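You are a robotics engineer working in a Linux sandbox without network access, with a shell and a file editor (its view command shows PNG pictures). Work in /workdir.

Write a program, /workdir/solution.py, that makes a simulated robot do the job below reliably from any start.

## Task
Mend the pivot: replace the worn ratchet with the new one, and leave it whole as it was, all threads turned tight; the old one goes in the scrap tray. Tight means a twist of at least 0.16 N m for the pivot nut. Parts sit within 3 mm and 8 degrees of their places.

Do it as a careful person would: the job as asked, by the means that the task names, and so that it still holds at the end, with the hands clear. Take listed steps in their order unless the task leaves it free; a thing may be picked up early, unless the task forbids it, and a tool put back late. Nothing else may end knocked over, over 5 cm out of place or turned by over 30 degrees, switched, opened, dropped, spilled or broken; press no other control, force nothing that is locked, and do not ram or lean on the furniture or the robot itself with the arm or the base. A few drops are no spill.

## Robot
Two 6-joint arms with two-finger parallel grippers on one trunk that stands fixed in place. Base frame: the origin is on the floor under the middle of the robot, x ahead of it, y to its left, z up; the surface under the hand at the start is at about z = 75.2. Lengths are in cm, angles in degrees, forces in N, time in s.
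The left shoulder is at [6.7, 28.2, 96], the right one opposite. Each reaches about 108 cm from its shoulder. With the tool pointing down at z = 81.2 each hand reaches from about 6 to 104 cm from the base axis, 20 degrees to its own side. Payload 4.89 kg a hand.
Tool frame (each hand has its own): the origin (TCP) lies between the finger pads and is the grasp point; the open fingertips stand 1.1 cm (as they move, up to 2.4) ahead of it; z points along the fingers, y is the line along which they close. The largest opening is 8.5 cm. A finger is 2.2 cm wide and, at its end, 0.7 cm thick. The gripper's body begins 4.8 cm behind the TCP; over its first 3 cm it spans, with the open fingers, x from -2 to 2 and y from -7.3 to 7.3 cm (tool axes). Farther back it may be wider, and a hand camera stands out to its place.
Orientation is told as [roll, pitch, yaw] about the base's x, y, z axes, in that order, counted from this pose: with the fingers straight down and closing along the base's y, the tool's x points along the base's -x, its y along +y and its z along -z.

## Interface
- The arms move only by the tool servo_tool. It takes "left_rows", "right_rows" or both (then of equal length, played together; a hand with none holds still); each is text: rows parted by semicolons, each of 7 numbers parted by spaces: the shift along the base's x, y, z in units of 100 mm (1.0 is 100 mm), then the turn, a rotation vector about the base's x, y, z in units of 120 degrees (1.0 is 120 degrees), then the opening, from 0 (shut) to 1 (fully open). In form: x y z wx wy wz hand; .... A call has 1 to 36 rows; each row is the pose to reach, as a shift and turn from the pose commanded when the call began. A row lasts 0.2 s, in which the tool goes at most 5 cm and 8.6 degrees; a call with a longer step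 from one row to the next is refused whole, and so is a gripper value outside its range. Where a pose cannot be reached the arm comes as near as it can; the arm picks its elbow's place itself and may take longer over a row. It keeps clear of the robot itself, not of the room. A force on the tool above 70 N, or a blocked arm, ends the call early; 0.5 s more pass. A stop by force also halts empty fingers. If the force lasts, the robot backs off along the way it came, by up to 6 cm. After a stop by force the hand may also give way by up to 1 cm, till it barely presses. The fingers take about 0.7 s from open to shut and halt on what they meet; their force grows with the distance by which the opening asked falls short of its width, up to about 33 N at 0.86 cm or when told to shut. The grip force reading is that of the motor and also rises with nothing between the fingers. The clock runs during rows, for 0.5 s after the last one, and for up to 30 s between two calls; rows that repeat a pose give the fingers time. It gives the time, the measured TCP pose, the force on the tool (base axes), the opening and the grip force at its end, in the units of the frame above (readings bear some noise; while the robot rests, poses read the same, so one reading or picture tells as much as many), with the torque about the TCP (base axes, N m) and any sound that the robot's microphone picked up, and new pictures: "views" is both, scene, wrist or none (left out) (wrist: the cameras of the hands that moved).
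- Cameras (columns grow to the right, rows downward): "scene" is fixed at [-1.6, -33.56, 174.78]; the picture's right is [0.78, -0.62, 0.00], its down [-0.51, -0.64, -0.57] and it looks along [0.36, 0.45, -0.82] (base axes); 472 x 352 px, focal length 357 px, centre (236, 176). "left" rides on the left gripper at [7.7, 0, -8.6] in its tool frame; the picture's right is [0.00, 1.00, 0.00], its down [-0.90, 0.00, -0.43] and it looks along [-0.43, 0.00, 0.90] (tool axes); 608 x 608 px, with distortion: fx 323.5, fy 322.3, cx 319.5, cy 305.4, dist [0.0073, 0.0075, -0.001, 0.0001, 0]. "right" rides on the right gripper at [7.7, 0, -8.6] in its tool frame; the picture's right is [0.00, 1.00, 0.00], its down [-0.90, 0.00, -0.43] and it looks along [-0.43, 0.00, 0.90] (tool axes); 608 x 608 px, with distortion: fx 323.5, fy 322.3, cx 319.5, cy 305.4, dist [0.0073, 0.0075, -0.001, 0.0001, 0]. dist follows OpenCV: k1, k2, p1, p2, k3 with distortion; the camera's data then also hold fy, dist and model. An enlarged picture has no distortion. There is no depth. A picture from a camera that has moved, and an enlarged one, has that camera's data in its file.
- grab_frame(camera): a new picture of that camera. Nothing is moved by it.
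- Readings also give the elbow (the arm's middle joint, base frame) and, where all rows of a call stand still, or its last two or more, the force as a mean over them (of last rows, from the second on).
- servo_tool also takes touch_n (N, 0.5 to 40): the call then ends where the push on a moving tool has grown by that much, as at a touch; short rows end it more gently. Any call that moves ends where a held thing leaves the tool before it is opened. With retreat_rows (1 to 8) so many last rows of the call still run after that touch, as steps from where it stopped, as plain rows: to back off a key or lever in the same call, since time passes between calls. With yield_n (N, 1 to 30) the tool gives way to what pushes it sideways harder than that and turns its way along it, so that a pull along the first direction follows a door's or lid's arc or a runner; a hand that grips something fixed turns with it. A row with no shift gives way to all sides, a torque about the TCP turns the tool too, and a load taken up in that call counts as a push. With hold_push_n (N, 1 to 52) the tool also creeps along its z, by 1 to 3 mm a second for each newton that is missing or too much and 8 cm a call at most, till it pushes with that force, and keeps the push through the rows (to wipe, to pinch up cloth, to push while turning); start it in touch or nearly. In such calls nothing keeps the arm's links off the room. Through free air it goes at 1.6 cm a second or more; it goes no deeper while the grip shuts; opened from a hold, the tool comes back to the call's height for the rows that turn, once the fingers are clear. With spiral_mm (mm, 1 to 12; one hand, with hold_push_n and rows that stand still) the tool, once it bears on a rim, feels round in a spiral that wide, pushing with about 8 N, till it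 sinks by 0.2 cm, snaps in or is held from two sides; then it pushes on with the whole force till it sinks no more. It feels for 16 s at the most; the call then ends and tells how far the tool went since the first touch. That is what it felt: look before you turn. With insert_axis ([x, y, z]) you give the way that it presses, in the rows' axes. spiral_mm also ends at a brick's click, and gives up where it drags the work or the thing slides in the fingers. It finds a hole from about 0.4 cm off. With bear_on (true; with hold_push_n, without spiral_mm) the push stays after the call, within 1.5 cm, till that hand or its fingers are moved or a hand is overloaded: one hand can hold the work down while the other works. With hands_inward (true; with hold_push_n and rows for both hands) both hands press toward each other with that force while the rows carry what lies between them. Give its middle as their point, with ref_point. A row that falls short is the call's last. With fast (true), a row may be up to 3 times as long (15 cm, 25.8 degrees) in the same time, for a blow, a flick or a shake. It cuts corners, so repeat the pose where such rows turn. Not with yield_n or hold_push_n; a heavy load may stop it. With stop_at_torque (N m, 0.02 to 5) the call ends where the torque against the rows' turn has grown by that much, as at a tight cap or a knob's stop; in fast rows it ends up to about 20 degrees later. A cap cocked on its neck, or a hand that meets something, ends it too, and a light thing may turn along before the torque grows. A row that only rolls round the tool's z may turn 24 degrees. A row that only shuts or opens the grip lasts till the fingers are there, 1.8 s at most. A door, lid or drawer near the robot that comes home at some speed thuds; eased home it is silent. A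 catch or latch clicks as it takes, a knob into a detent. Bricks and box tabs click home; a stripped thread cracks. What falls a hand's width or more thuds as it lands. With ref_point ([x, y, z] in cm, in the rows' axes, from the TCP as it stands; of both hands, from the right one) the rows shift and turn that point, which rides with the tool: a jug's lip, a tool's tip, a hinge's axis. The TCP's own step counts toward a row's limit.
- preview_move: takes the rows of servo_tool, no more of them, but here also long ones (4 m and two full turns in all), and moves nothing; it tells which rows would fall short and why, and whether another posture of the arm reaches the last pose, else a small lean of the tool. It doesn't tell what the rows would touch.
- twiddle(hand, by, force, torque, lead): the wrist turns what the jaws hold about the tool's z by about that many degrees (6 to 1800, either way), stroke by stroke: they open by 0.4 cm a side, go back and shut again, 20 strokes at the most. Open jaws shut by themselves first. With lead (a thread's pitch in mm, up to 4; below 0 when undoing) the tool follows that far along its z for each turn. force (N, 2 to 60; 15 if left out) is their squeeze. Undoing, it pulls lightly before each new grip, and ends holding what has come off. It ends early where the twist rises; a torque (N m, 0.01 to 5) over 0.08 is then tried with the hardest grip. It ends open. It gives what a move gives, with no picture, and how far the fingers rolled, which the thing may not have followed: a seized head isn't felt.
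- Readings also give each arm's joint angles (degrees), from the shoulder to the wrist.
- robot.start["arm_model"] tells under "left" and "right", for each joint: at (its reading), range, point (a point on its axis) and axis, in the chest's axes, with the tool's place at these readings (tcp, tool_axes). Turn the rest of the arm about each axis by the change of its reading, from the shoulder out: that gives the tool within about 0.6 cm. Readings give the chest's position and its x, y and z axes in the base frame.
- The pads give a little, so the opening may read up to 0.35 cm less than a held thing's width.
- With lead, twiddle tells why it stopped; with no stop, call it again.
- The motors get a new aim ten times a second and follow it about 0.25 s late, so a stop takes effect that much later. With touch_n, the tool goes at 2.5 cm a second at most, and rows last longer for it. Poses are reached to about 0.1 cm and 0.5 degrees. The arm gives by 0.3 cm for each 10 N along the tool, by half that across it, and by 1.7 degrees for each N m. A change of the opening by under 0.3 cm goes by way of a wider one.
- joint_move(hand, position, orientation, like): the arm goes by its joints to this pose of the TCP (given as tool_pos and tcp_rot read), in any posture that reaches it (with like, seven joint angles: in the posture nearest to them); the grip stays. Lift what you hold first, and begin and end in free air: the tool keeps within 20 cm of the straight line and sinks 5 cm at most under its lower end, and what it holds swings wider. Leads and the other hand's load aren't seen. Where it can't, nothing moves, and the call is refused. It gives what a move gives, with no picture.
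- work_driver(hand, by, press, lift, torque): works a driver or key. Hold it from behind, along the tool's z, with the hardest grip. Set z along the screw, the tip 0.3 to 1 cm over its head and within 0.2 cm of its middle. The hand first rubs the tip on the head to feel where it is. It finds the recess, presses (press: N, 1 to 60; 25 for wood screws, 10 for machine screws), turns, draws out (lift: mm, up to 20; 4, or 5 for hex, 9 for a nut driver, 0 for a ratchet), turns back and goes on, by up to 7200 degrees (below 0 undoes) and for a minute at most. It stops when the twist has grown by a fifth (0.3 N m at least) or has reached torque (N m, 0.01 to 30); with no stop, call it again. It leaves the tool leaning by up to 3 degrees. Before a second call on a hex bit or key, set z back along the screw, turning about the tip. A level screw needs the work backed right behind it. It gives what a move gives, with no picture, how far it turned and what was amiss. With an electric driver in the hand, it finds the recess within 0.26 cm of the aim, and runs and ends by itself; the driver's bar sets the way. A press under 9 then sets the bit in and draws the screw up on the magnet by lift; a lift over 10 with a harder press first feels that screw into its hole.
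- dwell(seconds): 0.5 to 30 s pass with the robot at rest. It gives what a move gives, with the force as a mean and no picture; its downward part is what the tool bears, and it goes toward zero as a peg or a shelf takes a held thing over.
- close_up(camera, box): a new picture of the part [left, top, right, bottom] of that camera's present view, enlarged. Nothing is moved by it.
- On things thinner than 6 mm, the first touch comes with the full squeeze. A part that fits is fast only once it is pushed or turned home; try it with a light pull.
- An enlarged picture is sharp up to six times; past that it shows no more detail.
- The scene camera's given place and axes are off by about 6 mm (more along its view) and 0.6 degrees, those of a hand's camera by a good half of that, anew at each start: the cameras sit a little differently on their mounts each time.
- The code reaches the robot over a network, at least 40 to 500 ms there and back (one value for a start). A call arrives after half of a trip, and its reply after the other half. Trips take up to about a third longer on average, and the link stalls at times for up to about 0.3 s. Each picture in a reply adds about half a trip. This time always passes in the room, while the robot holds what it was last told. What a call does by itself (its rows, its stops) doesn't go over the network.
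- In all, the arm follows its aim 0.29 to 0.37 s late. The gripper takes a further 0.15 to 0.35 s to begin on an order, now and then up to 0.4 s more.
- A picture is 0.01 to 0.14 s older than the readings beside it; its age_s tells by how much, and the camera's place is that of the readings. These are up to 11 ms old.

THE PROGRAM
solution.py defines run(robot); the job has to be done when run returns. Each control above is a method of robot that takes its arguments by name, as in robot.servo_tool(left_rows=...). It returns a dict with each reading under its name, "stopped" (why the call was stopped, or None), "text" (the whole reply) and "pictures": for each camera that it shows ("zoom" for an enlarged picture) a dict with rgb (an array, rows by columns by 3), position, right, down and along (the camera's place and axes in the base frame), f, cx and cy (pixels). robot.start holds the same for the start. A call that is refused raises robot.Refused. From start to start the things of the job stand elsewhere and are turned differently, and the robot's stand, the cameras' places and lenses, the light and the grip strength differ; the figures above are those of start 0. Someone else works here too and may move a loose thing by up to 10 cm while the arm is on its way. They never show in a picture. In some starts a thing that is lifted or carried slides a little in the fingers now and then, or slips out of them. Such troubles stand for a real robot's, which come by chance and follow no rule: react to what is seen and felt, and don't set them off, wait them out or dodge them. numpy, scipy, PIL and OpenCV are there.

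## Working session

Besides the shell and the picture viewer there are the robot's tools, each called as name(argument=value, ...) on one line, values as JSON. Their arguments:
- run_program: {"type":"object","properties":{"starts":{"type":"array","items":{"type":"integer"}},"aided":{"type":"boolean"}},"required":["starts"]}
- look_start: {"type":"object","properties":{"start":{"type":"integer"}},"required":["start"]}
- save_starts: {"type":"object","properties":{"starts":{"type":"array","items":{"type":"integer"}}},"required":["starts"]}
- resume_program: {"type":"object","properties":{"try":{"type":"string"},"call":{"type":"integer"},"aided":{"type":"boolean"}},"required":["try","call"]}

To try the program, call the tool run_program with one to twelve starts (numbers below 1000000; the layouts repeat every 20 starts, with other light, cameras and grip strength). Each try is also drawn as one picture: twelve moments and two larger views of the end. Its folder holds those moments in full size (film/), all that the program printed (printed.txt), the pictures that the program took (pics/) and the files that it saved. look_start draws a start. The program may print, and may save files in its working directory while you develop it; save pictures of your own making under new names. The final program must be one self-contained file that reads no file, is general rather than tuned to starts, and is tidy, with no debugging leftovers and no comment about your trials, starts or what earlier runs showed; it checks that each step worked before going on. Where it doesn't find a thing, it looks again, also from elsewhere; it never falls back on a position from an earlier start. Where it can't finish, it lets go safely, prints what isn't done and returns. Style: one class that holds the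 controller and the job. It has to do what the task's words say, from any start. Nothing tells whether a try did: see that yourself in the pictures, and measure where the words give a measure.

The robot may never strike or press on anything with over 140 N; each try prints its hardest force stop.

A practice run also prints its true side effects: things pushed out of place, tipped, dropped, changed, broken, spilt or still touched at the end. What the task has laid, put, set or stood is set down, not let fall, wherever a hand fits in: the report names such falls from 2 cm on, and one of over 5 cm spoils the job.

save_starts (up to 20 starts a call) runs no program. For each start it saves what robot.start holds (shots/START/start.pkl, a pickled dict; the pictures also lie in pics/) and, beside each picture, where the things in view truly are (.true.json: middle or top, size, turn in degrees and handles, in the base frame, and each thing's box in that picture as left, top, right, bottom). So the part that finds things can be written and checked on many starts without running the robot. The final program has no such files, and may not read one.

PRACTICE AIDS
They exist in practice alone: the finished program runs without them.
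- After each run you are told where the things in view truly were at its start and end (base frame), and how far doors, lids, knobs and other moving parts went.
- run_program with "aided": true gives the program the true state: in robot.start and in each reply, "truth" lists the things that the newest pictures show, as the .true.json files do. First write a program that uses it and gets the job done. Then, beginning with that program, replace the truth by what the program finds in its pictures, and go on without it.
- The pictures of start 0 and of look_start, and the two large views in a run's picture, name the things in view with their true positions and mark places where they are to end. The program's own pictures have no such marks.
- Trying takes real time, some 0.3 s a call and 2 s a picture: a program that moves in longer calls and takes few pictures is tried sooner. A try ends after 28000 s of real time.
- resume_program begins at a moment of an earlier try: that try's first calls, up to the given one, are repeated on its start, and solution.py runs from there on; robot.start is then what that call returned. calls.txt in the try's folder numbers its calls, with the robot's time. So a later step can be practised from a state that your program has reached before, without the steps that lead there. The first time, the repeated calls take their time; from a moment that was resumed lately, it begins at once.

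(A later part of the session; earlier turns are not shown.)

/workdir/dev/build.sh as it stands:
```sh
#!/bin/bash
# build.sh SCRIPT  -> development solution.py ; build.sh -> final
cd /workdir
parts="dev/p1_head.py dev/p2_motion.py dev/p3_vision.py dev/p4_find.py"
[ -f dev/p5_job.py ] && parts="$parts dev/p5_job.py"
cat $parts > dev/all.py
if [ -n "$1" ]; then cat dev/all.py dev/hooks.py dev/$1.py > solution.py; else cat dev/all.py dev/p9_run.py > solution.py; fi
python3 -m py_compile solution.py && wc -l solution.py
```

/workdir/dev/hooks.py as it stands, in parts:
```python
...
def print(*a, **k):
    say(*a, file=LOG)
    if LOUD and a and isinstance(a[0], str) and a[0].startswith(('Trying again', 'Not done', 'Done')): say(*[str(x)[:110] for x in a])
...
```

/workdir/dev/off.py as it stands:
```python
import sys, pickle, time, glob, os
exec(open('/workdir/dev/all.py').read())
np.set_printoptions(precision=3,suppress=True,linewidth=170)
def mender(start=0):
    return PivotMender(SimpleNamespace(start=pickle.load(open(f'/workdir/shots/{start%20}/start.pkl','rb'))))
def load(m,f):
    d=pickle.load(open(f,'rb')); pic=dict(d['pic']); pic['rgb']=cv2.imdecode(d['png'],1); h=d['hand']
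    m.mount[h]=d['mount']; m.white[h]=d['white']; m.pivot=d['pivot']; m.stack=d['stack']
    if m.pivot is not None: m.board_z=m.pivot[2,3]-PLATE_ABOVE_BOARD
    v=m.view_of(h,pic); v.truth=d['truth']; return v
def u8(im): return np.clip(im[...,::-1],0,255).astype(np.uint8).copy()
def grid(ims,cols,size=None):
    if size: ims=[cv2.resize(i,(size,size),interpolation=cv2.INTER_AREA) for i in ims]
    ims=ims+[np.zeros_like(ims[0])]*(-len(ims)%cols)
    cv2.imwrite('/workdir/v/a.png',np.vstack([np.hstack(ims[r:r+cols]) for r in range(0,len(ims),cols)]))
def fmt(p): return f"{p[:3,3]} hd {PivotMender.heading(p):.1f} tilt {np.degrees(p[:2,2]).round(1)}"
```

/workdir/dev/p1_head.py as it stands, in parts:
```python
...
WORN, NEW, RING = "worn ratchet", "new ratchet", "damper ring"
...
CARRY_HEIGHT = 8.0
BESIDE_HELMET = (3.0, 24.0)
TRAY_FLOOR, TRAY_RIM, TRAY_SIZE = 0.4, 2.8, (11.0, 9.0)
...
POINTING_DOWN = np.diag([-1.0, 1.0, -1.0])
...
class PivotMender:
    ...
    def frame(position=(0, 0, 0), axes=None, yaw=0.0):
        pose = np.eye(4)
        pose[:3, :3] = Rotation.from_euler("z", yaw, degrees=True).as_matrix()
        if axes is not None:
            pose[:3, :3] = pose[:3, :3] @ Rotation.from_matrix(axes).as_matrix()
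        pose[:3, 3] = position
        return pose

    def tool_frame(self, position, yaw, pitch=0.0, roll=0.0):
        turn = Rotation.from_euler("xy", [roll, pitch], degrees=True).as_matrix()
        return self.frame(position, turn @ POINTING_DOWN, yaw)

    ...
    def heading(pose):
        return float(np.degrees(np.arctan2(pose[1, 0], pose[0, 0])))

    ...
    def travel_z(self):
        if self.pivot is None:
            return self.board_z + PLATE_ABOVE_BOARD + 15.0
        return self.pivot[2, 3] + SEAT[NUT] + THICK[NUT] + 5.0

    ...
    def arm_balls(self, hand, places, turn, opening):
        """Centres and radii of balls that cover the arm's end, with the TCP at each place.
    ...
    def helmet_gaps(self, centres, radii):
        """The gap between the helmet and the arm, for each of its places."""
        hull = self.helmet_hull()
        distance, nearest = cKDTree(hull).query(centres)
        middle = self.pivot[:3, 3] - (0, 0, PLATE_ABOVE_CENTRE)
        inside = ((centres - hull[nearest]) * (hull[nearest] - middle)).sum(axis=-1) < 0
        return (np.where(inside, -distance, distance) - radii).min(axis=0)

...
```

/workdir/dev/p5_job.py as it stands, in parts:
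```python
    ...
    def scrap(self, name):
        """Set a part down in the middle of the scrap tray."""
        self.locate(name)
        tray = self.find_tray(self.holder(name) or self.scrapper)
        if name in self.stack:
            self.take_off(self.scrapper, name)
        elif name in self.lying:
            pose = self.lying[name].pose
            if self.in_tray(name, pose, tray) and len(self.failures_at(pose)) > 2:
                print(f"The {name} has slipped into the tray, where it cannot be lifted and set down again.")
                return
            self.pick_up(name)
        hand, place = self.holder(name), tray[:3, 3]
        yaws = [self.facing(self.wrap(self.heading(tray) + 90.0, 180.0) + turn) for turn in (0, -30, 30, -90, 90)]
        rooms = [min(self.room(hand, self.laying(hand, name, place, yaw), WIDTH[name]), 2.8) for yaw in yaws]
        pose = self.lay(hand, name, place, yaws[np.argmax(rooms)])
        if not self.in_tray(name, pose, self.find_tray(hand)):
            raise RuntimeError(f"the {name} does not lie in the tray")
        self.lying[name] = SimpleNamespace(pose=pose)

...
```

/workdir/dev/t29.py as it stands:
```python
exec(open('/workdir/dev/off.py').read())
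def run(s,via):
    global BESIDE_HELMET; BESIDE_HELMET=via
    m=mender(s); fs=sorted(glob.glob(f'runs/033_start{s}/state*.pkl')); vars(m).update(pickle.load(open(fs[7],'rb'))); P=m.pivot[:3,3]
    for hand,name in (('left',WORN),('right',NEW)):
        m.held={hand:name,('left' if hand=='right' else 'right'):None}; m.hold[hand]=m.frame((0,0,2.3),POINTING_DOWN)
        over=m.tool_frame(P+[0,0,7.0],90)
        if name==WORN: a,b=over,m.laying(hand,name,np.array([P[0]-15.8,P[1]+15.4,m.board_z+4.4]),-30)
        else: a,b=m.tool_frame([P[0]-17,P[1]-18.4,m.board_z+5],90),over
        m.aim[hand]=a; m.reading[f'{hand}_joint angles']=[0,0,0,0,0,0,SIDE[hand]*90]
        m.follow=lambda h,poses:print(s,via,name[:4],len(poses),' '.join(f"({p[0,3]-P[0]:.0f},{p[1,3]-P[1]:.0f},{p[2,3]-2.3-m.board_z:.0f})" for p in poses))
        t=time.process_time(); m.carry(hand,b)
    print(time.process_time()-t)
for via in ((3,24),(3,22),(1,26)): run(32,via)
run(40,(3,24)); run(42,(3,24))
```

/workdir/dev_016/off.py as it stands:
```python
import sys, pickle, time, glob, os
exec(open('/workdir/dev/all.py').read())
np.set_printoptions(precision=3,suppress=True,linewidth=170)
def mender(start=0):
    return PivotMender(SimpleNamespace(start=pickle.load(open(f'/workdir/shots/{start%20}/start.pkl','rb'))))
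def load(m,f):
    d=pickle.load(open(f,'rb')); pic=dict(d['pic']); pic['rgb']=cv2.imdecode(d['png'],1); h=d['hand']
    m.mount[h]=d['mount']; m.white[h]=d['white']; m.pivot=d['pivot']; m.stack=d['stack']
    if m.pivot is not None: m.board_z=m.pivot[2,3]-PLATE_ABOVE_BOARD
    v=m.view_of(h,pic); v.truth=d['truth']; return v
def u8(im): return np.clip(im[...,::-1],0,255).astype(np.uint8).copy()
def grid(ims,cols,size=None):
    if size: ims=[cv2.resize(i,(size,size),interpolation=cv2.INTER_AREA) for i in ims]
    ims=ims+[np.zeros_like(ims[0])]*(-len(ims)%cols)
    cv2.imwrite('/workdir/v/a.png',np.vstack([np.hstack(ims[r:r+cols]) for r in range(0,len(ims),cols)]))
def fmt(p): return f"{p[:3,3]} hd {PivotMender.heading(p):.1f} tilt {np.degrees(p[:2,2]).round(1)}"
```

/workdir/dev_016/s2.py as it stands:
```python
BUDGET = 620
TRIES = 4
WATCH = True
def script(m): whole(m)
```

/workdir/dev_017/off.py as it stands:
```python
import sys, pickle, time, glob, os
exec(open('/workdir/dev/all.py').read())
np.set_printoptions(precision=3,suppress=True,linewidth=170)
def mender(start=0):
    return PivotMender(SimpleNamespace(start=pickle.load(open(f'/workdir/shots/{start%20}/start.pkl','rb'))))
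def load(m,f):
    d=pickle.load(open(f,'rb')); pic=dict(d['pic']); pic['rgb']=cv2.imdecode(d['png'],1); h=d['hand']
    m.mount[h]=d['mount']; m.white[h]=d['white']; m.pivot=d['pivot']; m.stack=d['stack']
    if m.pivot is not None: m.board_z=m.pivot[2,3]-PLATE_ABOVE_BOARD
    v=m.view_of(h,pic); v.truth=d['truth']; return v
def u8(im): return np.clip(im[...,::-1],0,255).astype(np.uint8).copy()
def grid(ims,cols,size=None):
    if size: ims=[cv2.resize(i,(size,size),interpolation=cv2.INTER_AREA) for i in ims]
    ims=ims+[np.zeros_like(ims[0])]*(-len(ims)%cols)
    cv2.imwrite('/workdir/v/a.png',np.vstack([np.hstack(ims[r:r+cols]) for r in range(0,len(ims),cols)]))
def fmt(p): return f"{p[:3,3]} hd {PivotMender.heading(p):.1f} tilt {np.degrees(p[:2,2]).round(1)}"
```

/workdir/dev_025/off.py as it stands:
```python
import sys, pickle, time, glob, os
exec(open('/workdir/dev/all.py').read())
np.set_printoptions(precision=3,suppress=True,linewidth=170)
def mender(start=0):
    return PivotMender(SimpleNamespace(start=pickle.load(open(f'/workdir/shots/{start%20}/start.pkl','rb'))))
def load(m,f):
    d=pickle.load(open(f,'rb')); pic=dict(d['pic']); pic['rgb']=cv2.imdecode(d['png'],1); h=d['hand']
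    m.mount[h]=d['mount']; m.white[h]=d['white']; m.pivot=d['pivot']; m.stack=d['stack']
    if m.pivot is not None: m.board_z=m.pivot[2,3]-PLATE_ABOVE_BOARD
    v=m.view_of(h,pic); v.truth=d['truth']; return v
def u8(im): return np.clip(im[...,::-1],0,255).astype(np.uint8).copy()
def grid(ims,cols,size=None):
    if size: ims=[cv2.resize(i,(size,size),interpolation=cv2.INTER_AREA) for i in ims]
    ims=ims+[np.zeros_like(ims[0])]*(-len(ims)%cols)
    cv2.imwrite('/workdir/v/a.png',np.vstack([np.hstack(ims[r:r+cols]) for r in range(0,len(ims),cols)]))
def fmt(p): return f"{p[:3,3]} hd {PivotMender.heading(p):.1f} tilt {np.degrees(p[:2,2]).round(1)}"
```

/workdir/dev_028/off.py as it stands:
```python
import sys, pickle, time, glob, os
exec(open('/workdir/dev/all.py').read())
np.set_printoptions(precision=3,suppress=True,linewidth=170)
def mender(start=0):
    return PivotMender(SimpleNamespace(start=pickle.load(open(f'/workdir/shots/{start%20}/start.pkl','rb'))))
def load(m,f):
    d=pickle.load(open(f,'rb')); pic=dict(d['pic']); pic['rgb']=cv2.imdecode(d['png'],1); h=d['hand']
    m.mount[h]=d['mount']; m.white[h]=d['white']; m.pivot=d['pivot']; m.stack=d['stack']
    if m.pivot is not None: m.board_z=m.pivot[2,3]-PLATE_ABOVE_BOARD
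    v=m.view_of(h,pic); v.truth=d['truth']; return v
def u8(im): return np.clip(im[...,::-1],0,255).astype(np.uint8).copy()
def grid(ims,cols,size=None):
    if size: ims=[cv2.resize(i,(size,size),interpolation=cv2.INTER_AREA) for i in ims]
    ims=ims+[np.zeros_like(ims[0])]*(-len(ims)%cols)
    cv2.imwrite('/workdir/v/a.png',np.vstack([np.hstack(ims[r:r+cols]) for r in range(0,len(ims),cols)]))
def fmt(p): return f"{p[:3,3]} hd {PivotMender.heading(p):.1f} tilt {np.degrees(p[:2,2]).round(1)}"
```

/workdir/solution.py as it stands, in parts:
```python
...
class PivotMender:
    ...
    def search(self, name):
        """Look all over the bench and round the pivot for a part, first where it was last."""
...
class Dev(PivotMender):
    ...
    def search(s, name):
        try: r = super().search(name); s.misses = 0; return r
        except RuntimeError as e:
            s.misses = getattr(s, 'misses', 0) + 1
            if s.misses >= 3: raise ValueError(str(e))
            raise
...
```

```bash
cd /workdir; cat dev/hooks.py dev/s2.py dev/s8.py; python3 dev/t29.py
```

```text
# ======================= development hooks (not part of the final program) =======================
import pickle, time, traceback
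np.set_printoptions(precision=3, suppress=True, linewidth=200)
WATCH = False; LOUD = False
class Budget(BaseException): pass
say = print
LOG = open('log.txt', 'w', buffering=1)
def print(*a, **k):
    say(*a, file=LOG)
    if LOUD and a and isinstance(a[0], str) and a[0].startswith(('Trying again', 'Not done', 'Done')): say(*[str(x)[:110] for x in a])
class Spy:
    def __init__(s, robot, budget):
        s.r = robot; s.start = dict(robot.start); s.Refused = robot.Refused; s.n = 0; s.budget = budget; s.truth = {}; s.clock = 0; s.m = None; s.t0 = time.time()
        if 'left' not in s.start.get('pictures', {}) or 'scene' not in s.start['pictures']:
            s0 = pickle.load(open('/workdir/shots/0/start.pkl', 'rb')); s.start['pictures'] = s0['pictures']; s.start.setdefault('arm_model', s0['arm_model'])
            if 'left_tool_pos' not in s.start: s.start.update({k: v for k, v in robot.dwell(seconds=0.5).items() if k != 'pictures'})
    def __getattr__(s, name):
        def f(**k):
            s.n += 1
            if s.n > s.budget: raise Budget()
            o = getattr(s.r, name)(**k)
            s.clock = o.get('clock', s.clock)
            t = o.get('truth')
            if t:
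                if isinstance(t, dict): t = t.get('things', t)
                s.truth = {x['name']: x for x in t}
            if name not in ('grab_frame', 'close_up'):
                h = k.get('hand') or ('left' if 'left_rows' in k else 'right')
                extra = {a: b for a, b in k.items() if not a.endswith('_rows') and a != 'hand'}
                print(f"#{s.n} t={s.clock:.0f} {name[:5]} {h[0]}", o[h+'_tool_pos'], o[h+'_tcp_rot'], 'F', o[h+'_ft_force'], 'T', o[h+'_wrist_torque'], 'o', o[h+'_opening'], 'g', o[h+'_grip_force'], extra or '', ('STOP ' + (o['stopped'][:30] + ' touch' if ASKED_STOPS[0] in o['stopped'] else o['stopped'])) if o['stopped'] else '',
                      {a: b for a, b in o.items() if not a.startswith(('left', 'right', 'chest', 'stop')) and a not in ('clock', 'text', 'pictures', 'truth')} or '')
            else: s.last_picture = list(o['pictures'].values())[0]
            return o
        return f
def fmt(p): return f"{p[:3,3]} hd {PivotMender.heading(p):.1f} tilt {np.degrees(p[:2,2]).round(1)}"
class Dev(PivotMender):
    def look(s, hand, point=None, span=None):
        v = super().look(hand, point, span); v.n = s.robot.n
        pic = dict(s.robot.last_picture); ok, jpg = cv2.imencode('.png', pic.pop('rgb'))
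        pickle.dump(dict(pic=pic, png=jpg, hand=hand, mount=s.mount[hand], pivot=s.pivot, stack=list(s.stack), white=s.white[hand], truth=s.robot.truth), open(f'v{v.n:03d}.pkl', 'wb'))
        return v
    def match(s, view, name, pose, reach, spins=(0.0,), cell=0.04):
        r = super().match(view, name, pose, reach, spins, cell); s.last_match = r[0]
        return r
    def refine(s, views, name, pose, spread, reach=0.12):
        r = super().refine(views, name, pose, spread, reach); v = views[-1]
        t = s.robot.truth.get(name)
        inhand = s.held[v.hand] == name
        print(f"   see v{[w.n for w in views]} {name}: match {getattr(s,'last_match',0):.2f} support {r[0]:.2f}", fmt(r[1]), ('in tool ' + fmt(np.linalg.inv(v.tool @ s.frame((0,0,0), POINTING_DOWN)) @ r[1])) if inhand else '', ('truth', t['centre'], t['yaw'], t['tilt']) if t else '')
        im = np.clip(v.image[..., ::-1], 0, 255).astype(np.uint8).copy()
        p = s.edges(name, s.apply(np.linalg.inv(r[1]), v.camera[:3, 3]))[0]
        for u in s.project(v, s.apply(r[1], p)): cv2.circle(im, (int(u[0]*8), int(u[1]*8)), 8, (255, 0, 255), -1, cv2.LINE_AA, 3)
        cv2.putText(im, f"{name} {r[0]:.2f}", (5, 55), 0, .8, (0, 255, 255), 2)
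        cv2.imwrite(f"o{v.n:03d}.jpg", im)
        return r
    def guesses(s, view, name, point, reach, before):
        t=time.process_time(); r = super().guesses(view, name, point, reach, before); tr = s.robot.truth.get(name)
        print(f'   guesses v{view.n} ref {before and before.n} {name} at', (point - s.pivot[:3, 3]).round(1), len(r), f'cpu {time.process_time()-t:.1f}', ('truth', (tr['centre'] - s.pivot[:3, 3]).round(1), tr['tilt']) if tr else ''); return r
    def recognise(s, hand, name, point, reach, before):
        r = super().recognise(hand, name, point, reach, before); tr = s.robot.truth.get(name)
        if r is not None: print('   RECOGNISED', name, s.middle(name, r).round(1), 'lean', round(s.lean(r)), ('truth', tr['centre'], tr['tilt']) if tr else '')
        return r
    def changes(s, before, now):
        r = super().changes(before, now); print(f'   changes v{before.n} v{now.n}', [(p - s.pivot[:3, 3])[:2].round().tolist() for p in r[:8]]); return r
    def search(s, name):
        try: r = super().search(name); s.misses = 0; return r
        except RuntimeError as e:
            s.misses = getattr(s, 'misses', 0) + 1
            if s.misses >= 3: raise ValueError(str(e))
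            raise
    def save(s):
        pickle.dump({k: v for k, v in vars(s).items() if k not in ('robot', 'reading', 'bench', 'overviews') and not callable(v)}, open(f'state{s.robot.n:03d}.pkl', 'wb'))
        print(f'== state{s.robot.n:03d} real {time.time()-s.robot.t0:.0f}s stack', s.stack, 'held', s.held, 'pivot', fmt(s.pivot) if s.pivot is not None else None)
    def calibrate(s, hand):
        super().calibrate(hand)
        d = np.linalg.inv(s.frame(CAMERA_PLACE, CAMERA_AXES)) @ s.mount[hand]
        print('mount', hand, d[:3, 3], Rotation.from_matrix(d[:3, :3]).as_rotvec(degrees=True), 'offset', s.offset[hand], 'top', s.apply(s.pivot, (0, 0, 3.8))); s.save()
    def turn_nut(s, *a, **k):
        r = super().turn_nut(*a, **k)
        if WATCH: tell(s)
        return r
    def twist(s, hand):
        r = super().twist(hand); print('   twist', round(r, 3), 'height', round(s.nut_height, 3)); return r
    def feel(s, hand, point, yaw, doubt):
        r = super().feel(hand, point, yaw, doubt); print('   felt', round(r - point[2], 3)); return r
    def fit(s, hand, name):
        super().fit(hand, name); print('   fitted', name, 'seat', SEAT[name], s.apply(np.linalg.inv(s.pivot), (s.tool(hand) @ s.hold[hand])[:3, 3]))
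    def plan_grip(s, view, name, pose):
        r = super().plan_grip(view, name, pose); print('   plan', name, pose[:3, 3] - s.pivot[:3, 3], r.hand, round(r.yaw), round(r.slant), r.shift); return r
    def plan_parking(s, hand, name):
        r = super().plan_parking(hand, name); print('   parking', name, r[0] - s.pivot[:3, 3], r[1]); return r
    def restore(s, f):
        d = pickle.load(open('/workdir/runs/' + f, 'rb')); d.pop('last_match', None); d.pop('near_stud', None); d.pop('aim', None); vars(s).update(d); s.aim = {h: s.tool(h) for h in SIDE}
def tell(m, hand='right', names=('green helmet', 'pivot nut')):
    m.robot.grab_frame(camera='scene')
    print('   TRUTH', [(n, m.robot.truth[n]['centre'], m.robot.truth[n]['yaw'], m.robot.truth[n]['tilt']) for n in names if n in m.robot.truth])
def whole(m, first=0, last=99):
    for i, (text, step, *args) in enumerate(m.steps()):
        if first <= i <= last:
            print(f'===== step {i}: {text}')
            m.persist(step, *args); m.save()
    for h in SIDE: m.rest(h)
def run(robot):
    spy = Spy(robot, BUDGET); m = Dev(spy)
    try: script(m)
    except Budget: say('BUDGET EXHAUSTED')
    except Exception as e: traceback.print_exc(file=LOG); say('EXC', repr(e))
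    say('real', time.time() - spy.t0, 'clock', spy.clock, 'calls', spy.n)
BUDGET = 1200
WATCH = False
def script(m):
    whole(m)
    tell(m, names=('green helmet', 'pivot nut', 'pivot cover', 'visor carrier', 'damper ring', 'new ratchet', 'worn ratchet'))
BUDGET = 1000
TRIES = 12
WATCH = False
ALL = ('pivot nut', 'pivot cover', 'visor carrier', 'damper ring', 'new ratchet', 'worn ratchet')
def script(m):
    rng = np.random.default_rng(int(abs(m.reading['right_tool_pos'][0] * 1000 + m.lens['right']['rgb'].sum())) + SEED)
    carry, follow, st = m.carry, m.follow, dict(on=False, last=-9, n=0)
    def carry2(hand, goal):
        st['n'] += 1
        far = np.linalg.norm(goal[:2, 3] - m.tool(hand)[:2, 3]) > 15
        st['on'] = far and st['n'] - st['last'] > 1 and rng.random() < P_DROP
        try: carry(hand, goal)
        finally: st['on'] = False
    def follow2(hand, poses, **k):
        if not st['on']: return follow(hand, poses, **k)
        st['on'] = False; st['last'] = st['n']; name = m.held[hand]
        cutat = int(rng.integers(0, len(poses) - 1)); poses = poses[:cutat + 3][:20]; cutat = min(cutat, len(poses) - 1)
        rows = [np.append(m.step_between(m.aim[hand], p) / [10, 10, 10, 120, 120, 120], 0.0 if i < cutat else min(1, (m.reading[hand + '_opening'] + 2.5) / 8.5)) for i, p in enumerate(poses)]
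        m.call('servo_tool', **{hand + '_rows': ';'.join(' '.join(f'{v:.5f}' for v in r) for r in rows)})
        m.aim[hand] = m.tool(hand); m.last_seen[name] = m.tool(hand)[:3, 3]; m.held[hand] = None
        m.opening[hand] = m.reading[hand + '_opening']
        print('DROP', name, 'from', (poses[min(cutat + 1, len(poses) - 1)][:3, 3] - m.pivot[:3, 3]).round(0))
        raise RuntimeError(f'let go of the {name} on purpose')
    m.carry, m.follow = carry2, follow2
    try: whole(m)
    finally: tell(m, names=ALL)
P_DROP, SEED = 0.45, 2
32 (3, 24) worn 21 (0,3,32) (1,6,32) (1,10,31) (2,13,29) (2,16,26) (2,18,23) (3,20,19) (3,22,15) (3,23,10) (2,24,9) (1,23,13) (-2,22,14) (-4,21,13) (-5,21,9) (-7,19,8) (-10,18,8) (-11,18,11) (-11,18,15) (-13,17,16) (-16,15,15) (-16,15,15)
32 (3, 24) new  16 (-17,-18,5) (-17,-18,8) (-13,-20,8) (-9,-21,8) (-4,-22,8) (-0,-23,8) (3,-23,8) (3,-21,12) (3,-20,17) (2,-19,21) (2,-17,25) (2,-14,28) (1,-11,30) (1,-7,32) (0,-3,32) (0,0,32)
1.1025435629999998
32 (3, 22) worn 19 (0,3,32) (1,6,32) (1,9,31) (2,12,29) (2,15,27) (2,17,24) (3,19,20) (3,21,16) (1,21,17) (-1,20,18) (-4,20,18) (-5,19,14) (-6,19,10) (-7,18,8) (-9,18,11) (-9,18,15) (-11,17,17) (-14,16,17) (-16,15,16)
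32 (3, 22) new  16 (-17,-18,5) (-17,-18,8) (-13,-19,9) (-9,-20,10) (-5,-21,10) (-1,-21,9) (3,-22,9) (3,-21,13) (3,-20,17) (3,-19,21) (2,-17,25) (2,-14,28) (1,-10,30) (1,-6,32) (0,-2,32) (0,0,32)
1.1478619380000001
32 (1, 26) worn 19 (0,3,32) (0,7,32) (0,10,30) (1,14,28) (1,17,25) (1,19,21) (1,21,18) (1,23,14) (1,24,9) (0,26,8) (-2,24,8) (-4,23,8) (-6,21,8) (-8,20,8) (-11,19,8) (-12,18,10) (-12,18,14) (-15,16,15) (-16,15,15)
32 (1, 26) new  16 (-17,-18,5) (-17,-18,8) (-13,-20,8) (-9,-22,8) (-5,-24,8) (-1,-25,8) (1,-24,8) (1,-22,12) (1,-21,16) (1,-20,20) (1,-18,24) (1,-15,27) (0,-12,30) (0,-8,31) (0,-4,32) (0,0,32)
1.143618505
40 (3, 24) worn 20 (0,3,32) (1,6,32) (1,10,31) (2,13,29) (2,16,26) (2,18,23) (3,20,19) (3,22,15) (3,23,10) (2,24,9) (1,23,13) (-2,22,14) (-4,21,13) (-5,20,9) (-7,19,8) (-10,18,8) (-12,17,9) (-12,17,14) (-14,16,16) (-16,15,15)
40 (3, 24) new  16 (-17,-18,5) (-17,-18,8) (-13,-20,8) (-9,-21,8) (-4,-22,8) (-0,-23,8) (3,-23,8) (3,-21,12) (3,-20,17) (2,-19,21) (2,-17,25) (2,-14,28) (1,-11,30) (1,-7,32) (0,-3,32) (0,0,32)
1.08309869
42 (3, 24) worn 21 (0,3,32) (1,6,32) (1,10,31) (2,13,29) (2,16,26) (2,18,23) (3,20,19) (3,22,15) (3,23,10) (2,24,9) (1,23,13) (-2,22,14) (-4,21,13) (-5,21,9) (-7,19,8) (-10,18,8) (-11,18,10) (-11,17,14) (-13,17,16) (-16,15,15) (-16,15,15)
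42 (3, 24) new  16 (-17,-18,5) (-17,-18,8) (-13,-20,8) (-9,-21,8) (-4,-22,8) (-0,-23,8) (3,-23,8) (3,-21,12) (3,-20,17) (2,-19,21) (2,-17,25) (2,-14,28) (1,-11,30) (1,-7,32) (0,-3,32) (0,0,32)
0.9509976990000002
```

```bash
cd /workdir; cat > dev/t30.py <<'E'
exec(open('/workdir/dev/off.py').read())
for s in (32,40,42,35):
    m=mender(s); fs=sorted(glob.glob(f'runs/033_start{s}/state*.pkl')); vars(m).update(pickle.load(open(fs[7],'rb'))); P=m.pivot[:3,3]
    hand,name='left',WORN
    m.held={hand:name,'right':None}; m.hold[hand]=m.frame((0,0,2.3),POINTING_DOWN)
    print(s, m.heading(m.pivot), (m.lying[WORN].pose[:3,3]-P) if WORN in m.lying else None)
    for xy in ((-15.8,15.4),(-13,17),(-11,19),(-8,20)):
      out=[]
      for yaw in (30,0,-15,-30,-45,-60,-90):
        tool=m.tool_frame([P[0]+xy[0],P[1]+xy[1],0],yaw)
        levels=np.arange(m.travel_z(), m.board_z+10.3,-0.5)
        places=np.column_stack([np.tile(tool[:2,3],(len(levels),1)),levels])
        out.append(round(m.helmet_gaps(*m.arm_balls(hand,places,tool[:3,:3],4.0)).min(),1))
      print('  ',xy,out)
E
python3 dev/t30.py
```

```text
32 89.3689841866041 None
   (-15.8, 15.4) [np.float64(1.6), np.float64(1.5), np.float64(2.3), np.float64(3.4), np.float64(3.9), np.float64(3.9), np.float64(3.9)]
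   (-13, 17) [np.float64(3.0), np.float64(2.6), np.float64(2.8), np.float64(3.4), np.float64(4.3), np.float64(5.2), np.float64(5.2)]
   (-11, 19) [np.float64(4.9), np.float64(4.5), np.float64(4.7), np.float64(5.2), np.float64(5.9), np.float64(6.9), np.float64(7.0)]
   (-8, 20) [np.float64(5.0), np.float64(5.3), np.float64(5.5), np.float64(6.0), np.float64(6.7), np.float64(7.3), np.float64(5.9)]
40 90.43707732988544 None
   (-15.8, 15.4) [np.float64(1.8), np.float64(1.7), np.float64(2.4), np.float64(3.5), np.float64(4.1), np.float64(4.1), np.float64(4.1)]
   (-13, 17) [np.float64(3.2), np.float64(2.8), np.float64(3.0), np.float64(3.6), np.float64(4.5), np.float64(5.4), np.float64(5.4)]
   (-11, 19) [np.float64(5.1), np.float64(4.6), np.float64(4.9), np.float64(5.4), np.float64(6.2), np.float64(7.1), np.float64(7.2)]
   (-8, 20) [np.float64(4.8), np.float64(5.4), np.float64(5.6), np.float64(6.2), np.float64(6.9), np.float64(7.2), np.float64(5.7)]
42 89.87415360241052 None
   (-15.8, 15.4) [np.float64(1.7), np.float64(1.6), np.float64(2.4), np.float64(3.4), np.float64(4.0), np.float64(4.0), np.float64(4.0)]
   (-13, 17) [np.float64(3.1), np.float64(2.7), np.float64(2.9), np.float64(3.5), np.float64(4.4), np.float64(5.3), np.float64(5.3)]
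   (-11, 19) [np.float64(5.0), np.float64(4.5), np.float64(4.8), np.float64(5.3), np.float64(6.0), np.float64(7.0), np.float64(7.1)]
   (-8, 20) [np.float64(4.9), np.float64(5.3), np.float64(5.6), np.float64(6.1), np.float64(6.8), np.float64(7.3), np.float64(5.8)]
35 90.43421320784016 None
   (-15.8, 15.4) [np.float64(1.8), np.float64(1.7), np.float64(2.4), np.float64(3.5), np.float64(4.1), np.float64(4.1), np.float64(4.1)]
   (-13, 17) [np.float64(3.2), np.float64(2.8), np.float64(3.0), np.float64(3.6), np.float64(4.5), np.float64(5.4), np.float64(5.4)]
   (-11, 19) [np.float64(5.1), np.float64(4.6), np.float64(4.9), np.float64(5.4), np.float64(6.2), np.float64(7.1), np.float64(7.2)]
   (-8, 20) [np.float64(4.8), np.float64(5.4), np.float64(5.6), np.float64(6.2), np.float64(6.9), np.float64(7.2), np.float64(5.7)]
```

```bash
cd /workdir; sed -i 's/for turn in (0, -30, 30, -90, 90)\]/for turn in (0, -45, 45, -90, 90)]/' dev/p5_job.py; sed -i 's/^BESIDE_HELMET = (3.0, 24.0)/BESIDE_HELMET = (1.0, 26.0)/' dev/p1_head.py; dev/build.sh; sed -i 's/4.4\]),-30)/4.4]),-45)/; s/^for via in .*/run(32,(1,26))/; s/^run(40,(3,24)); run(42,(3,24))/run(40,(1,26)); run(42,(1,26)); run(35,(1,26))/' dev/t29.py; python3 dev/t29.py; cat dev/p3_vision.py
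```

```text
1639 solution.py
32 (1, 26) worn 19 (0,3,32) (0,6,32) (0,9,31) (0,12,29) (1,15,27) (1,18,24) (1,20,20) (1,22,16) (1,24,12) (1,25,8) (-1,25,8) (-3,24,8) (-5,23,8) (-7,21,8) (-8,20,8) (-10,19,7) (-12,17,6) (-14,16,5) (-16,15,4)
32 (1, 26) new  16 (-17,-18,5) (-17,-18,8) (-13,-20,8) (-9,-22,8) (-5,-24,8) (-1,-25,8) (1,-24,8) (1,-22,12) (1,-21,16) (1,-20,20) (1,-18,24) (1,-15,27) (0,-12,30) (0,-8,31) (0,-4,32) (0,0,32)
1.1617292510000001
40 (1, 26) worn 19 (0,3,32) (0,6,32) (0,9,31) (0,12,29) (1,15,27) (1,18,24) (1,20,20) (1,22,16) (1,24,12) (1,25,8) (-1,25,8) (-3,24,8) (-5,23,8) (-7,21,8) (-8,20,8) (-10,19,7) (-12,17,6) (-14,16,5) (-16,15,4)
40 (1, 26) new  16 (-17,-18,5) (-17,-18,8) (-13,-20,8) (-9,-22,8) (-5,-24,8) (-1,-25,8) (1,-24,8) (1,-22,12) (1,-21,16) (1,-20,20) (1,-18,24) (1,-15,27) (0,-12,30) (0,-8,31) (0,-4,32) (0,0,32)
1.1471792
42 (1, 26) worn 19 (0,3,32) (0,6,32) (0,9,31) (0,12,29) (1,15,27) (1,18,24) (1,20,20) (1,22,16) (1,24,12) (1,25,8) (-1,25,8) (-3,24,8) (-5,23,8) (-7,21,8) (-8,20,8) (-10,19,7) (-12,17,6) (-14,16,5) (-16,15,4)
42 (1, 26) new  16 (-17,-18,5) (-17,-18,8) (-13,-20,8) (-9,-22,8) (-5,-24,8) (-1,-25,8) (1,-24,8) (1,-22,12) (1,-21,16) (1,-20,20) (1,-18,24) (1,-15,27) (0,-12,30) (0,-8,31) (0,-4,32) (0,0,32)
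1.135057238
35 (1, 26) worn 19 (0,3,32) (0,6,32) (0,9,31) (0,12,29) (1,15,27) (1,18,24) (1,20,20) (1,22,16) (1,24,12) (1,25,8) (-1,25,8) (-3,24,8) (-5,23,8) (-7,21,8) (-8,20,8) (-10,19,7) (-12,17,6) (-14,16,5) (-16,15,4)
35 (1, 26) new  16 (-17,-18,5) (-17,-18,8) (-13,-20,8) (-9,-22,8) (-5,-24,8) (-1,-25,8) (1,-24,8) (1,-22,12) (1,-21,16) (1,-20,20) (1,-18,24) (1,-15,27) (0,-12,30) (0,-8,31) (0,-4,32) (0,0,32)
1.1151011539999995

    # ------------------------------------------------------------------ pictures

    @staticmethod
    def white_of(rgb):
        """The colour that bright grey things have in this camera."""
        pixels = rgb.reshape(-1, 3).astype(float)
        most, least = pixels.max(axis=1), pixels.min(axis=1)
        grey = (most - least < 0.3 * most) & (most > np.median(most)) & (most < 250)
        return np.median(pixels[grey], axis=0) if grey.sum() > 100 else np.full(3, 170.0)

    def view_of(self, hand, picture):
        """A picture with the pose of the tool and of the calibrated camera."""
        turn = np.column_stack([picture[key] for key in ("right", "down", "along")]) @ CAMERA_AXES.T
        tool = self.frame(np.asarray(picture["position"]) - turn @ CAMERA_PLACE, turn)
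        return SimpleNamespace(
            hand=hand, tool=tool, camera=tool @ self.mount[hand],
            image=(picture["rgb"] * (170.0 / self.white[hand])).astype(np.float32),
            focal=np.array([picture["f"], picture.get("fy", picture["f"])]),
            centre=np.array([picture["cx"], picture["cy"]]) - 0.5,
            dist=np.asarray(picture.get("dist", np.zeros(5)), float))

    def look(self, hand, point=None, span=None):
        """A new picture; with a point, enlarged to show about span cm around it."""
        if point is None:
            picture = self.robot.grab_frame(camera=hand)["pictures"][hand]
        else:
            lens = self.lens[hand]
            seen = self.apply(np.linalg.inv(self.tool(hand) @ self.mount[hand]), point)
            middle = lens["f"] * seen[:2] / seen[2] + [lens["cx"], lens["cy"]]
            size = np.array(lens["rgb"].shape[1::-1])
            width = int(np.clip(lens["f"] * span / seen[2], 100, size.min()))
            left, top = (int(v) for v in np.clip(middle - width / 2, 0, size - width))
            picture = self.robot.close_up(
                camera=hand, box=[left, top, left + width, top + width])["pictures"]["zoom"]
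        view = self.view_of(hand, picture)
        self.offset[hand] += 0.3 * (view.tool[:3, 3] - self.tool(hand)[:3, 3])
        return view

    @staticmethod
    def project(view, points):
        seen = (np.asarray(points) - view.camera[:3, 3]) @ view.camera[:3, :3]
        depth = np.maximum(seen[..., 2], 0.1)
        x, y = np.clip(seen[..., 0] / depth, -3, 3), np.clip(seen[..., 1] / depth, -3, 3)
        k1, k2, p1, p2, k3 = view.dist
        r2 = x * x + y * y
        gain = 1 + r2 * (k1 + r2 * (k2 + r2 * k3))
        bent = np.stack([x * gain + 2 * p1 * x * y + p2 * (r2 + 2 * x * x),
                         y * gain + 2 * p2 * x * y + p1 * (r2 + 2 * y * y)], axis=-1)
        return bent * view.focal + view.centre

    @staticmethod
    def on_level(view, pixel, z):
        """Where the ray through a pixel meets the level z."""
        flat = cv2.undistortPoints(
            ((np.reshape(pixel, (-1, 1, 2)) - view.centre) / view.focal), np.eye(3), view.dist)[:, 0]
        rays = np.column_stack([flat, np.ones(len(flat))]) @ view.camera[:3, :3].T
        points = view.camera[:3, 3] + rays * (z - view.camera[2, 3]) / np.minimum(rays[:, 2:], -0.05)
        return points.reshape(np.shape(pixel)[:-1] + (3,))

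    def grain(self, view, point):
        """The size of a pixel at the point."""
        return float(max(1.0, (point - view.camera[:3, 3]) @ view.camera[:3, 2]) / view.focal[0])

    def flatten(self, view, plane, half, cell):
        """The picture as it lies on the plane's x (columns) and y (rows); black where unseen."""
        ticks = np.arange(-round(half / cell), round(half / cell) + 1) * cell
        x, y = np.meshgrid(ticks, ticks)
        pixels = self.project(view, self.apply(plane, np.stack([x, y, 0 * x], axis=-1)))
        blur = 0.4 * cell / self.grain(view, plane[:3, 3])
        image = cv2.GaussianBlur(view.image, (0, 0), min(blur, 6.0)) if blur > 0.5 else view.image
        return cv2.remap(image, pixels.astype(np.float32), None, cv2.INTER_LINEAR)

    @staticmethod
    def coloured(image, colour):
        """Mask of the pixels of a named colour."""
        r, g, b = (image[..., i] + 4.0 for i in range(3))
        if colour == "red":
            return (r > 2.0 * g) & (r > 1.9 * b) & (g < 1.35 * b) & (r > 45)
        if colour == "green":
            return (g > 1.35 * r) & (g > 1.25 * b) & (g > 28)
        if colour == "yellow":
            return (r > 2.2 * b) & (g > 1.9 * b) & (g > 0.7 * r)
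        if colour == "brown":
            return (r > 1.2 * g) & (r < 1.9 * g) & (g > 1.15 * b)
        return np.maximum(np.maximum(r, g), b) < 1.25 * np.minimum(np.minimum(r, g), b)

    @staticmethod
    def blobs(mask, least):
        """The connected patches of a mask as arrays of pixels, largest first."""
        count, labels, stats, _ = cv2.connectedComponentsWithStats(mask.astype(np.uint8))
        order = sorted(range(1, count), key=lambda i: -stats[i, cv2.CC_STAT_AREA])
        return [np.argwhere(labels == i)[:, ::-1].astype(float)
                for i in order[:30] if stats[i, cv2.CC_STAT_AREA] >= least]

    # ------------------------------------------------------------------ outlines

    @staticmethod
    def arc(radius, height, count, x=0.0):
        turn = np.linspace(0, 2 * np.pi, count + 1)
        return np.column_stack([x + radius * np.cos(turn), radius * np.sin(turn), 0 * turn + height])

    def rim(self, name):
        """The top outline of a part, counter-clockwise."""
        radius, top = WIDTH[name] / 2, THICK[name]
        if name == NUT:
            return self.arc(radius - 0.025, top, 72)
        if name == WORN:
            return self.arc(radius - 0.1, top, 72)
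        if name == NEW:
            depth = TOOTH_DEPTH * np.resize([0, 0, 0.45, 0.97, 1, 0.97, 0.45, 0], 8 * TEETH + 1)
            return self.arc(radius - depth, top, 8 * TEETH)
        rim = self.arc(radius, top, 72)
        if name == CARRIER:
            half = TAB_WIDTH / 2
            root = np.sqrt(radius ** 2 - half ** 2)
            corners = [(root, -half, top), (TAB_LENGTH, -half, top), (TAB_LENGTH, half, top), (root, half, top)]
            tab = [np.linspace(a, b, 12, endpoint=False) for a, b in zip(corners, corners[1:])]
            rim = np.vstack([corners[3:], rim[rim[:, 0] < root - 0.03], *tab, corners[3:]])
        return rim

    def edges(self, name, eye):
        """Points, tangents and weights of the edges that show from the eye (part frame)."""
        if name != POSTS and eye[2] < THICK[name] / 2:
            mirror, lift = np.array([1, 1, -1]), np.array([0, 0, THICK[name]])
            points, tangents, weights = self.edges(name, eye * mirror + lift)
            return points * mirror + lift, tangents * mirror, weights
        groups = []

        def add(line, share, facing=0):
            points, tangents = (line[1:] + line[:-1]) / 2, line[1:] - line[:-1]
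            tangents = tangents / np.linalg.norm(tangents, axis=1, keepdims=True)
            sight = (eye - points) / np.linalg.norm(eye - points, axis=1, keepdims=True)
            keep = facing * (np.cross(tangents, [0, 0, 1]) * sight).sum(axis=1) >= 0.1 * facing
            groups.append((points[keep], tangents[keep], np.full(keep.sum(), share / len(points))))

        if name == POSTS:
            posts = [(0.0, STUD_RADIUS, self.stack_top() + 0.1, STUD_SHOULDER)]
            add(self.arc(STUD_TIP_RADIUS, STUD_TOP, 32), 0.4)
            add(self.arc(STUD_TIP_RADIUS, STUD_TOP, 32), 0.8, facing=-1)
            if CARRIER not in self.stack:
                posts.append((PIN_OFFSET, PIN_RADIUS, 0.1, PIN_TOP))
                add(self.arc(PIN_RADIUS, PIN_TOP, 32, PIN_OFFSET), 0.7)
            for x, radius, foot, top in posts:
                across = np.cross([0, 0, 1], eye - [x, 0, 0])
                for side in (-radius, radius):
                    edge = [x, 0, 0] + side * across / np.linalg.norm(across)
                    add(np.linspace(edge + [0, 0, max(foot, top - 1.5)], edge + [0, 0, top], 13), 0.4)
        else:
            rim, down = self.rim(name), np.array([0, 0, -THICK[name]])
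            frontal = np.clip(1.6 * (eye + down)[2] / np.linalg.norm(eye + down), 0.05, 1.0)
            add(rim, 1.0)
            add(rim + down, 0.6 + 1.2 * (1 - frontal), facing=1)
            for x in (0.0, PIN_OFFSET) if name == CARRIER else (0.0,):
                add(self.arc(BORE[name], THICK[name], 28, x), frontal ** 2 * (0.5 if name == COVER or x else 0.8))
            across = rim @ np.cross([0, 0, 1], eye)
            for corner in rim[[across.argmin(), across.argmax()]] if frontal < 1.0 else ():
                add(np.linspace(corner, corner + down, 6), 0.25 * (1 - frontal))
        points, tangents, weights = (np.concatenate(column) for column in zip(*groups))
        return points, tangents, weights / weights.sum()

    def edge_field(self, view, origin, half, cell):
        """The edges on the level of a point, as vectors at twice their angle."""
        flat = cv2.GaussianBlur(self.flatten(view, self.frame(origin), half, cell), (0, 0), 0.7)
        slope = cv2.Sobel(flat, cv2.CV_32F, 1, 0) + 1j * cv2.Sobel(flat, cv2.CV_32F, 0, 1)
        energy = (np.abs(slope) ** 2).sum(axis=2).astype(np.float32)
        field = (slope ** 2).sum(axis=2) / (0.5 * energy + 0.7 * cv2.GaussianBlur(energy, (0, 0), 3.0) + 250.0)
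        return cv2.GaussianBlur(np.dstack([field.real, field.imag]).astype(np.float32), (0, 0), 0.7)

    def matches(self, view, name, poses, reach, cell, before=None):
        """Slide each pose level within reach to where it is most like the view, leaving out the edges
        that a view from before shows too. Returns the likenesses with the slid poses, best first."""
        origin = self.apply(poses[0], (0, 0, STUD_TOP if name == POSTS else THICK[name]))
        eye = view.camera[:3, 3] - origin

        def shadow(points):
            points = points - origin
            return (eye + (points - eye) * eye[2] / (eye[2] - points[:, 2:]))[:, :2]

        templates = []
        for pose in poses:
            points, tangents, weights = self.edges(name, self.apply(np.linalg.inv(pose), view.camera[:3, 3]))
            places = shadow(self.apply(pose, points))
            run = (shadow(self.apply(pose, points + 0.01 * tangents)) - places) @ [1, 1j]
            templates.append((places, -np.exp(2j * np.angle(run)) * weights))
        extent = min(max(np.abs(places).max() for places, _ in templates), 12.0) + 1.0
        field = self.edge_field(view, origin, reach + extent, cell)
        if before is not None:
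            shared = (field * self.edge_field(before, origin, reach + extent, cell)).sum(axis=2)
            field *= 1.0 - np.clip(1.5 * shared / ((field ** 2).sum(axis=2) + 1e-3), 0.0, 1.0)[..., None]
        steps = int(reach / cell)
        window, found = 2 * steps + 1, []
        for pose, (places, wanted) in zip(poses, templates):
            corners = np.clip(np.round(places / cell).astype(int) + len(field) // 2 - steps, 0, len(field) - window)
            score = np.zeros((window, window), np.float32)
            for (x, y), w in zip(corners, wanted):
                patch = field[y:y + window, x:x + window]
                score += np.float32(w.real) * patch[..., 0] + np.float32(w.imag) * patch[..., 1]
            row, column = np.unravel_index(score.argmax(), score.shape)
            shift = np.array([column - steps, row - steps, 0]) * cell
            found.append((float(score[row, column]), self.frame(shift) @ pose))
        return sorted(found, key=lambda entry: -entry[0])

    def match(self, view, name, pose, reach, spins=(0.0,), cell=0.04):
        """Best likeness and pose of a part slid within reach and spun about its axis."""
        return self.matches(view, name, [pose @ self.frame(yaw=spin) for spin in spins], reach, cell)[0]

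    def snap(self, view, name, pose, reach):
        """For each edge point of the part, the picture's edge within reach of it."""
        points, tangents, weights = self.edges(name, self.apply(np.linalg.inv(pose), view.camera[:3, 3]))
        grain = self.grain(view, pose[:3, 3])
        pixels = self.project(view, self.apply(pose, points))
        along = self.project(view, self.apply(pose, points + 0.01 * tangents)) - pixels
        along /= np.linalg.norm(along, axis=1, keepdims=True)
        across = along[:, ::-1] * [1, -1]
        width = max(reach / grain, 2.0)
        offsets = np.arange(-np.ceil(2 * width) - 2, np.ceil(2 * width) + 3) / 2
        line = pixels[:, None] + offsets[:, None] * across[:, None]
        image = cv2.GaussianBlur(view.image, (0, 0), 1.0)
        profile = sum(cv2.remap(image, (line + k * along[:, None]).astype(np.float32), None,
                                cv2.INTER_LINEAR, borderMode=cv2.BORDER_REPLICATE) for k in (-2, 0, 2)) / 3
        strength = np.linalg.norm(profile[:, 2:] - profile[:, :-2], axis=2)
        before, peak, after = strength[:, :-2], strength[:, 1:-1], strength[:, 2:]
        offsets = offsets[2:-2]
        merit = peak * (peak >= before) * (peak > after) * np.exp(-(offsets / width) ** 2)
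        pick = np.arange(len(points)), merit.argmax(axis=1)
        fine = (after - before)[pick] / (4 * (2 * peak - before - after)[pick].clip(1e-3))
        found = pixels + (offsets[pick[1]] + fine.clip(-0.25, 0.25))[:, None] * across
        clear = (merit[pick] > 0) * peak[pick] ** 2 / (peak[pick] ** 2 + 4.0)
        return SimpleNamespace(view=view, points=points, found=found, across=across * grain,
                               weights=weights * clear, tolerance=max(0.025, 0.8 * grain))

    def refine(self, views, name, pose, spread, reach=0.12):
        """Fit the pose to the edges in the views; spread is how far each of its six
        numbers may stray. Returns the share of the edges that were found, and the pose."""
        spread, step = np.asarray(spread, float), np.zeros(6)

        def misses(sight, step):
            pixels = self.project(sight.view, self.apply(self.nudged(pose, step), sight.points))
            return ((pixels - sight.found) * sight.across).sum(axis=1) / sight.tolerance

        for band in np.geomspace(reach, 0.05, 4):
            sights = [self.snap(view, name, self.nudged(pose, step), band) for view in views]
            weights = np.concatenate([sight.weights for sight in sights])
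            for _ in range(3):
                errors = np.array([np.concatenate([misses(sight, step + probe) for sight in sights])
                                   for probe in np.vstack([np.zeros(6), 1e-3 * np.eye(6)])])
                slopes = (errors[1:] - errors[0]) / 1e-3
                trust = 100 * weights / (1 + (errors[0] * 0.04 / band) ** 2) ** 2
                step = step - np.linalg.solve((slopes * trust) @ slopes.T + np.diag(spread ** -2),
                                              (slopes * trust) @ errors[0] + step / spread ** 2)
        support = np.mean([sight.weights @ np.exp(-0.5 * misses(sight, step) ** 2) for sight in sights])
        return float(support), self.nudged(pose, step)

    def has_colour(self, view, name, pose):
        """Whether the top face has the part's colour; bare metal and gloss take on any."""
        ring = np.vstack([self.arc(share * WIDTH[name] / 2, THICK[name], 24) for share in (0.5, 0.75)])
        pixels = self.project(view, self.apply(pose, ring)).astype(np.float32)
        face = cv2.remap(view.image, pixels[None], None, cv2.INTER_LINEAR)
        share = {colour: self.coloured(face, colour).mean() for colour in ("yellow", "brown", "grey")}
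        if name in (NUT, COVER):
            return share["yellow"] < 0.5
        return share[{RING: "yellow", WORN: "brown"}.get(name, "grey")] > 0.5

    @staticmethod
    def spins(name, known):
        """The turns about its axis that a part has to be tried at."""
        if name == NEW:
            return np.linspace(-180 / TEETH, 180 / TEETH, 8, endpoint=False)
        if name == CARRIER:
            return np.arange(-20.0, 20.1, 2.0) if known else np.arange(0.0, 360.0, 4.0)
        return (0.0,)

    def attitudes(self, name, point):
        """Poses round a point that cover every way in which a part can lie, lean or stand."""
        spins = np.arange(0.0, 360.0, 20.0) if name == CARRIER else (0.0,)
        turns = [(azimuth, tilt, spin) for tilt in np.arange(0.0, 91.0, 15.0) for spin in spins
                 for azimuth in np.linspace(0, 360, 1 + int(24 * np.sin(np.radians(tilt))), endpoint=False)]
        lower = self.frame((0, 0, -THICK[name] / 2))
        return [self.frame(point, axes) @ lower for axes in Rotation.from_euler("ZYZ", turns, degrees=True).as_matrix()]

    def neighbours(self, name, pose):
        """Poses that are tipped and spun a little from this one."""
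        spins = np.arange(-12.0, 13.0, 4.0) if name == CARRIER else self.spins(name, False)[::2]
        return [self.nudged(pose, np.array([0, 0, 0, x, y, spin]))
                for x, y, spin in product((0, -6, 6), (0, -6, 6), spins)]

    def crossing(self, views, points):
        """Where the rays from each view's camera through its point meet."""
        eyes = np.array([view.camera[:3, 3] for view in views])
        rays = (points - eyes) / np.linalg.norm(points - eyes, axis=1, keepdims=True)
        across = np.eye(3) - rays[:, :, None] * rays[:, None, :]
        return np.linalg.solve(across.sum(axis=0), np.einsum("nij,nj->i", across, eyes))

    def changes(self, before, now):
        """Points on the bench at which two views from one place differ, the clearest first."""
        def shade(image):
            return np.log(cv2.GaussianBlur(image, (0, 0), 0.8) + 15.0)

        def excess(old):
            near = np.ones((5, 5), np.uint8)
            return np.maximum(new - cv2.dilate(old, near), cv2.erode(old, near) - new).max(axis=2)

        pixels = np.moveaxis(np.indices(now.image.shape[1::-1], float), 0, -1).swapaxes(0, 1)
        origins = self.project(before, self.on_level(now, pixels, self.board_z)).astype(np.float32)
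        old, new = shade(before.image), shade(now.image)
        new -= np.median(new - old, axis=(0, 1))
        aligned = cv2.remap(old, origins, None, cv2.INTER_LINEAR, borderMode=cv2.BORDER_REPLICATE)
        change = np.clip(np.minimum(excess(old), excess(aligned)) - 0.05, 0.0, 0.2)
        change[self.coloured(now.image, "green") & self.coloured(before.image, "green")] = 0.0

        half, cell, origin = 32.0, 0.2, np.append(now.tool[:2, 3], self.board_z)
        flat = self.flatten(SimpleNamespace(**{**vars(now), "image": change}), self.frame(origin), half, cell)
        flat = cv2.GaussianBlur(flat, (0, 0), 1.1 / cell)
        flat *= flat == maximum_filter(flat, int(4.0 / cell))
        peaks = []
        while len(peaks) < 8 and flat.max() > 0.003:
            row, column = np.unravel_index(flat.argmax(), flat.shape)
            peaks.append(origin + (column * cell - half, row * cell - half, 0))
            cv2.circle(flat, (int(column), int(row)), int(4.0 / cell), 0.0, cv2.FILLED)
        return peaks
```

```bash
cd /workdir; python3 -m pyflakes solution.py 2>&1 | head; awk 'length>120{print FILENAME": "FNR": "length}' solution.py; python3 - <<'E'
import ast,re
src=open('solution.py').read(); t=ast.parse(src)
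names=[n.id for st in t.body if isinstance(st,ast.Assign) for tg in st.targets for n in ast.walk(tg) if isinstance(n,ast.Name)]
names+=[a.asname or a.name for st in t.body if isinstance(st,(ast.Import,ast.ImportFrom)) for a in st.names]
for n in names:
    if len(re.findall(r'\b'+n+r'\b',src))<2: print('unused',n)
c=[st for st in t.body if isinstance(st,ast.ClassDef)][0]
for f in c.body:
    if isinstance(f,ast.FunctionDef) and not re.search(r'\.'+f.name+r'\b',src): print('unused method',f.name)
for a in set(re.findall(r'self\.(\w+)',src)):
    if len(re.findall(r'self\.'+a+r'\b',src))<2 and not re.search('def '+a+r'\b',src): print('attr',a)
E
grep -n -i -E "trial|debug|start [0-9]|run [0-9]|TODO|XXX" solution.py
```

```text
python3.13: No module named pyflakes
solution.py: 1232: 122
unused method __init__
```

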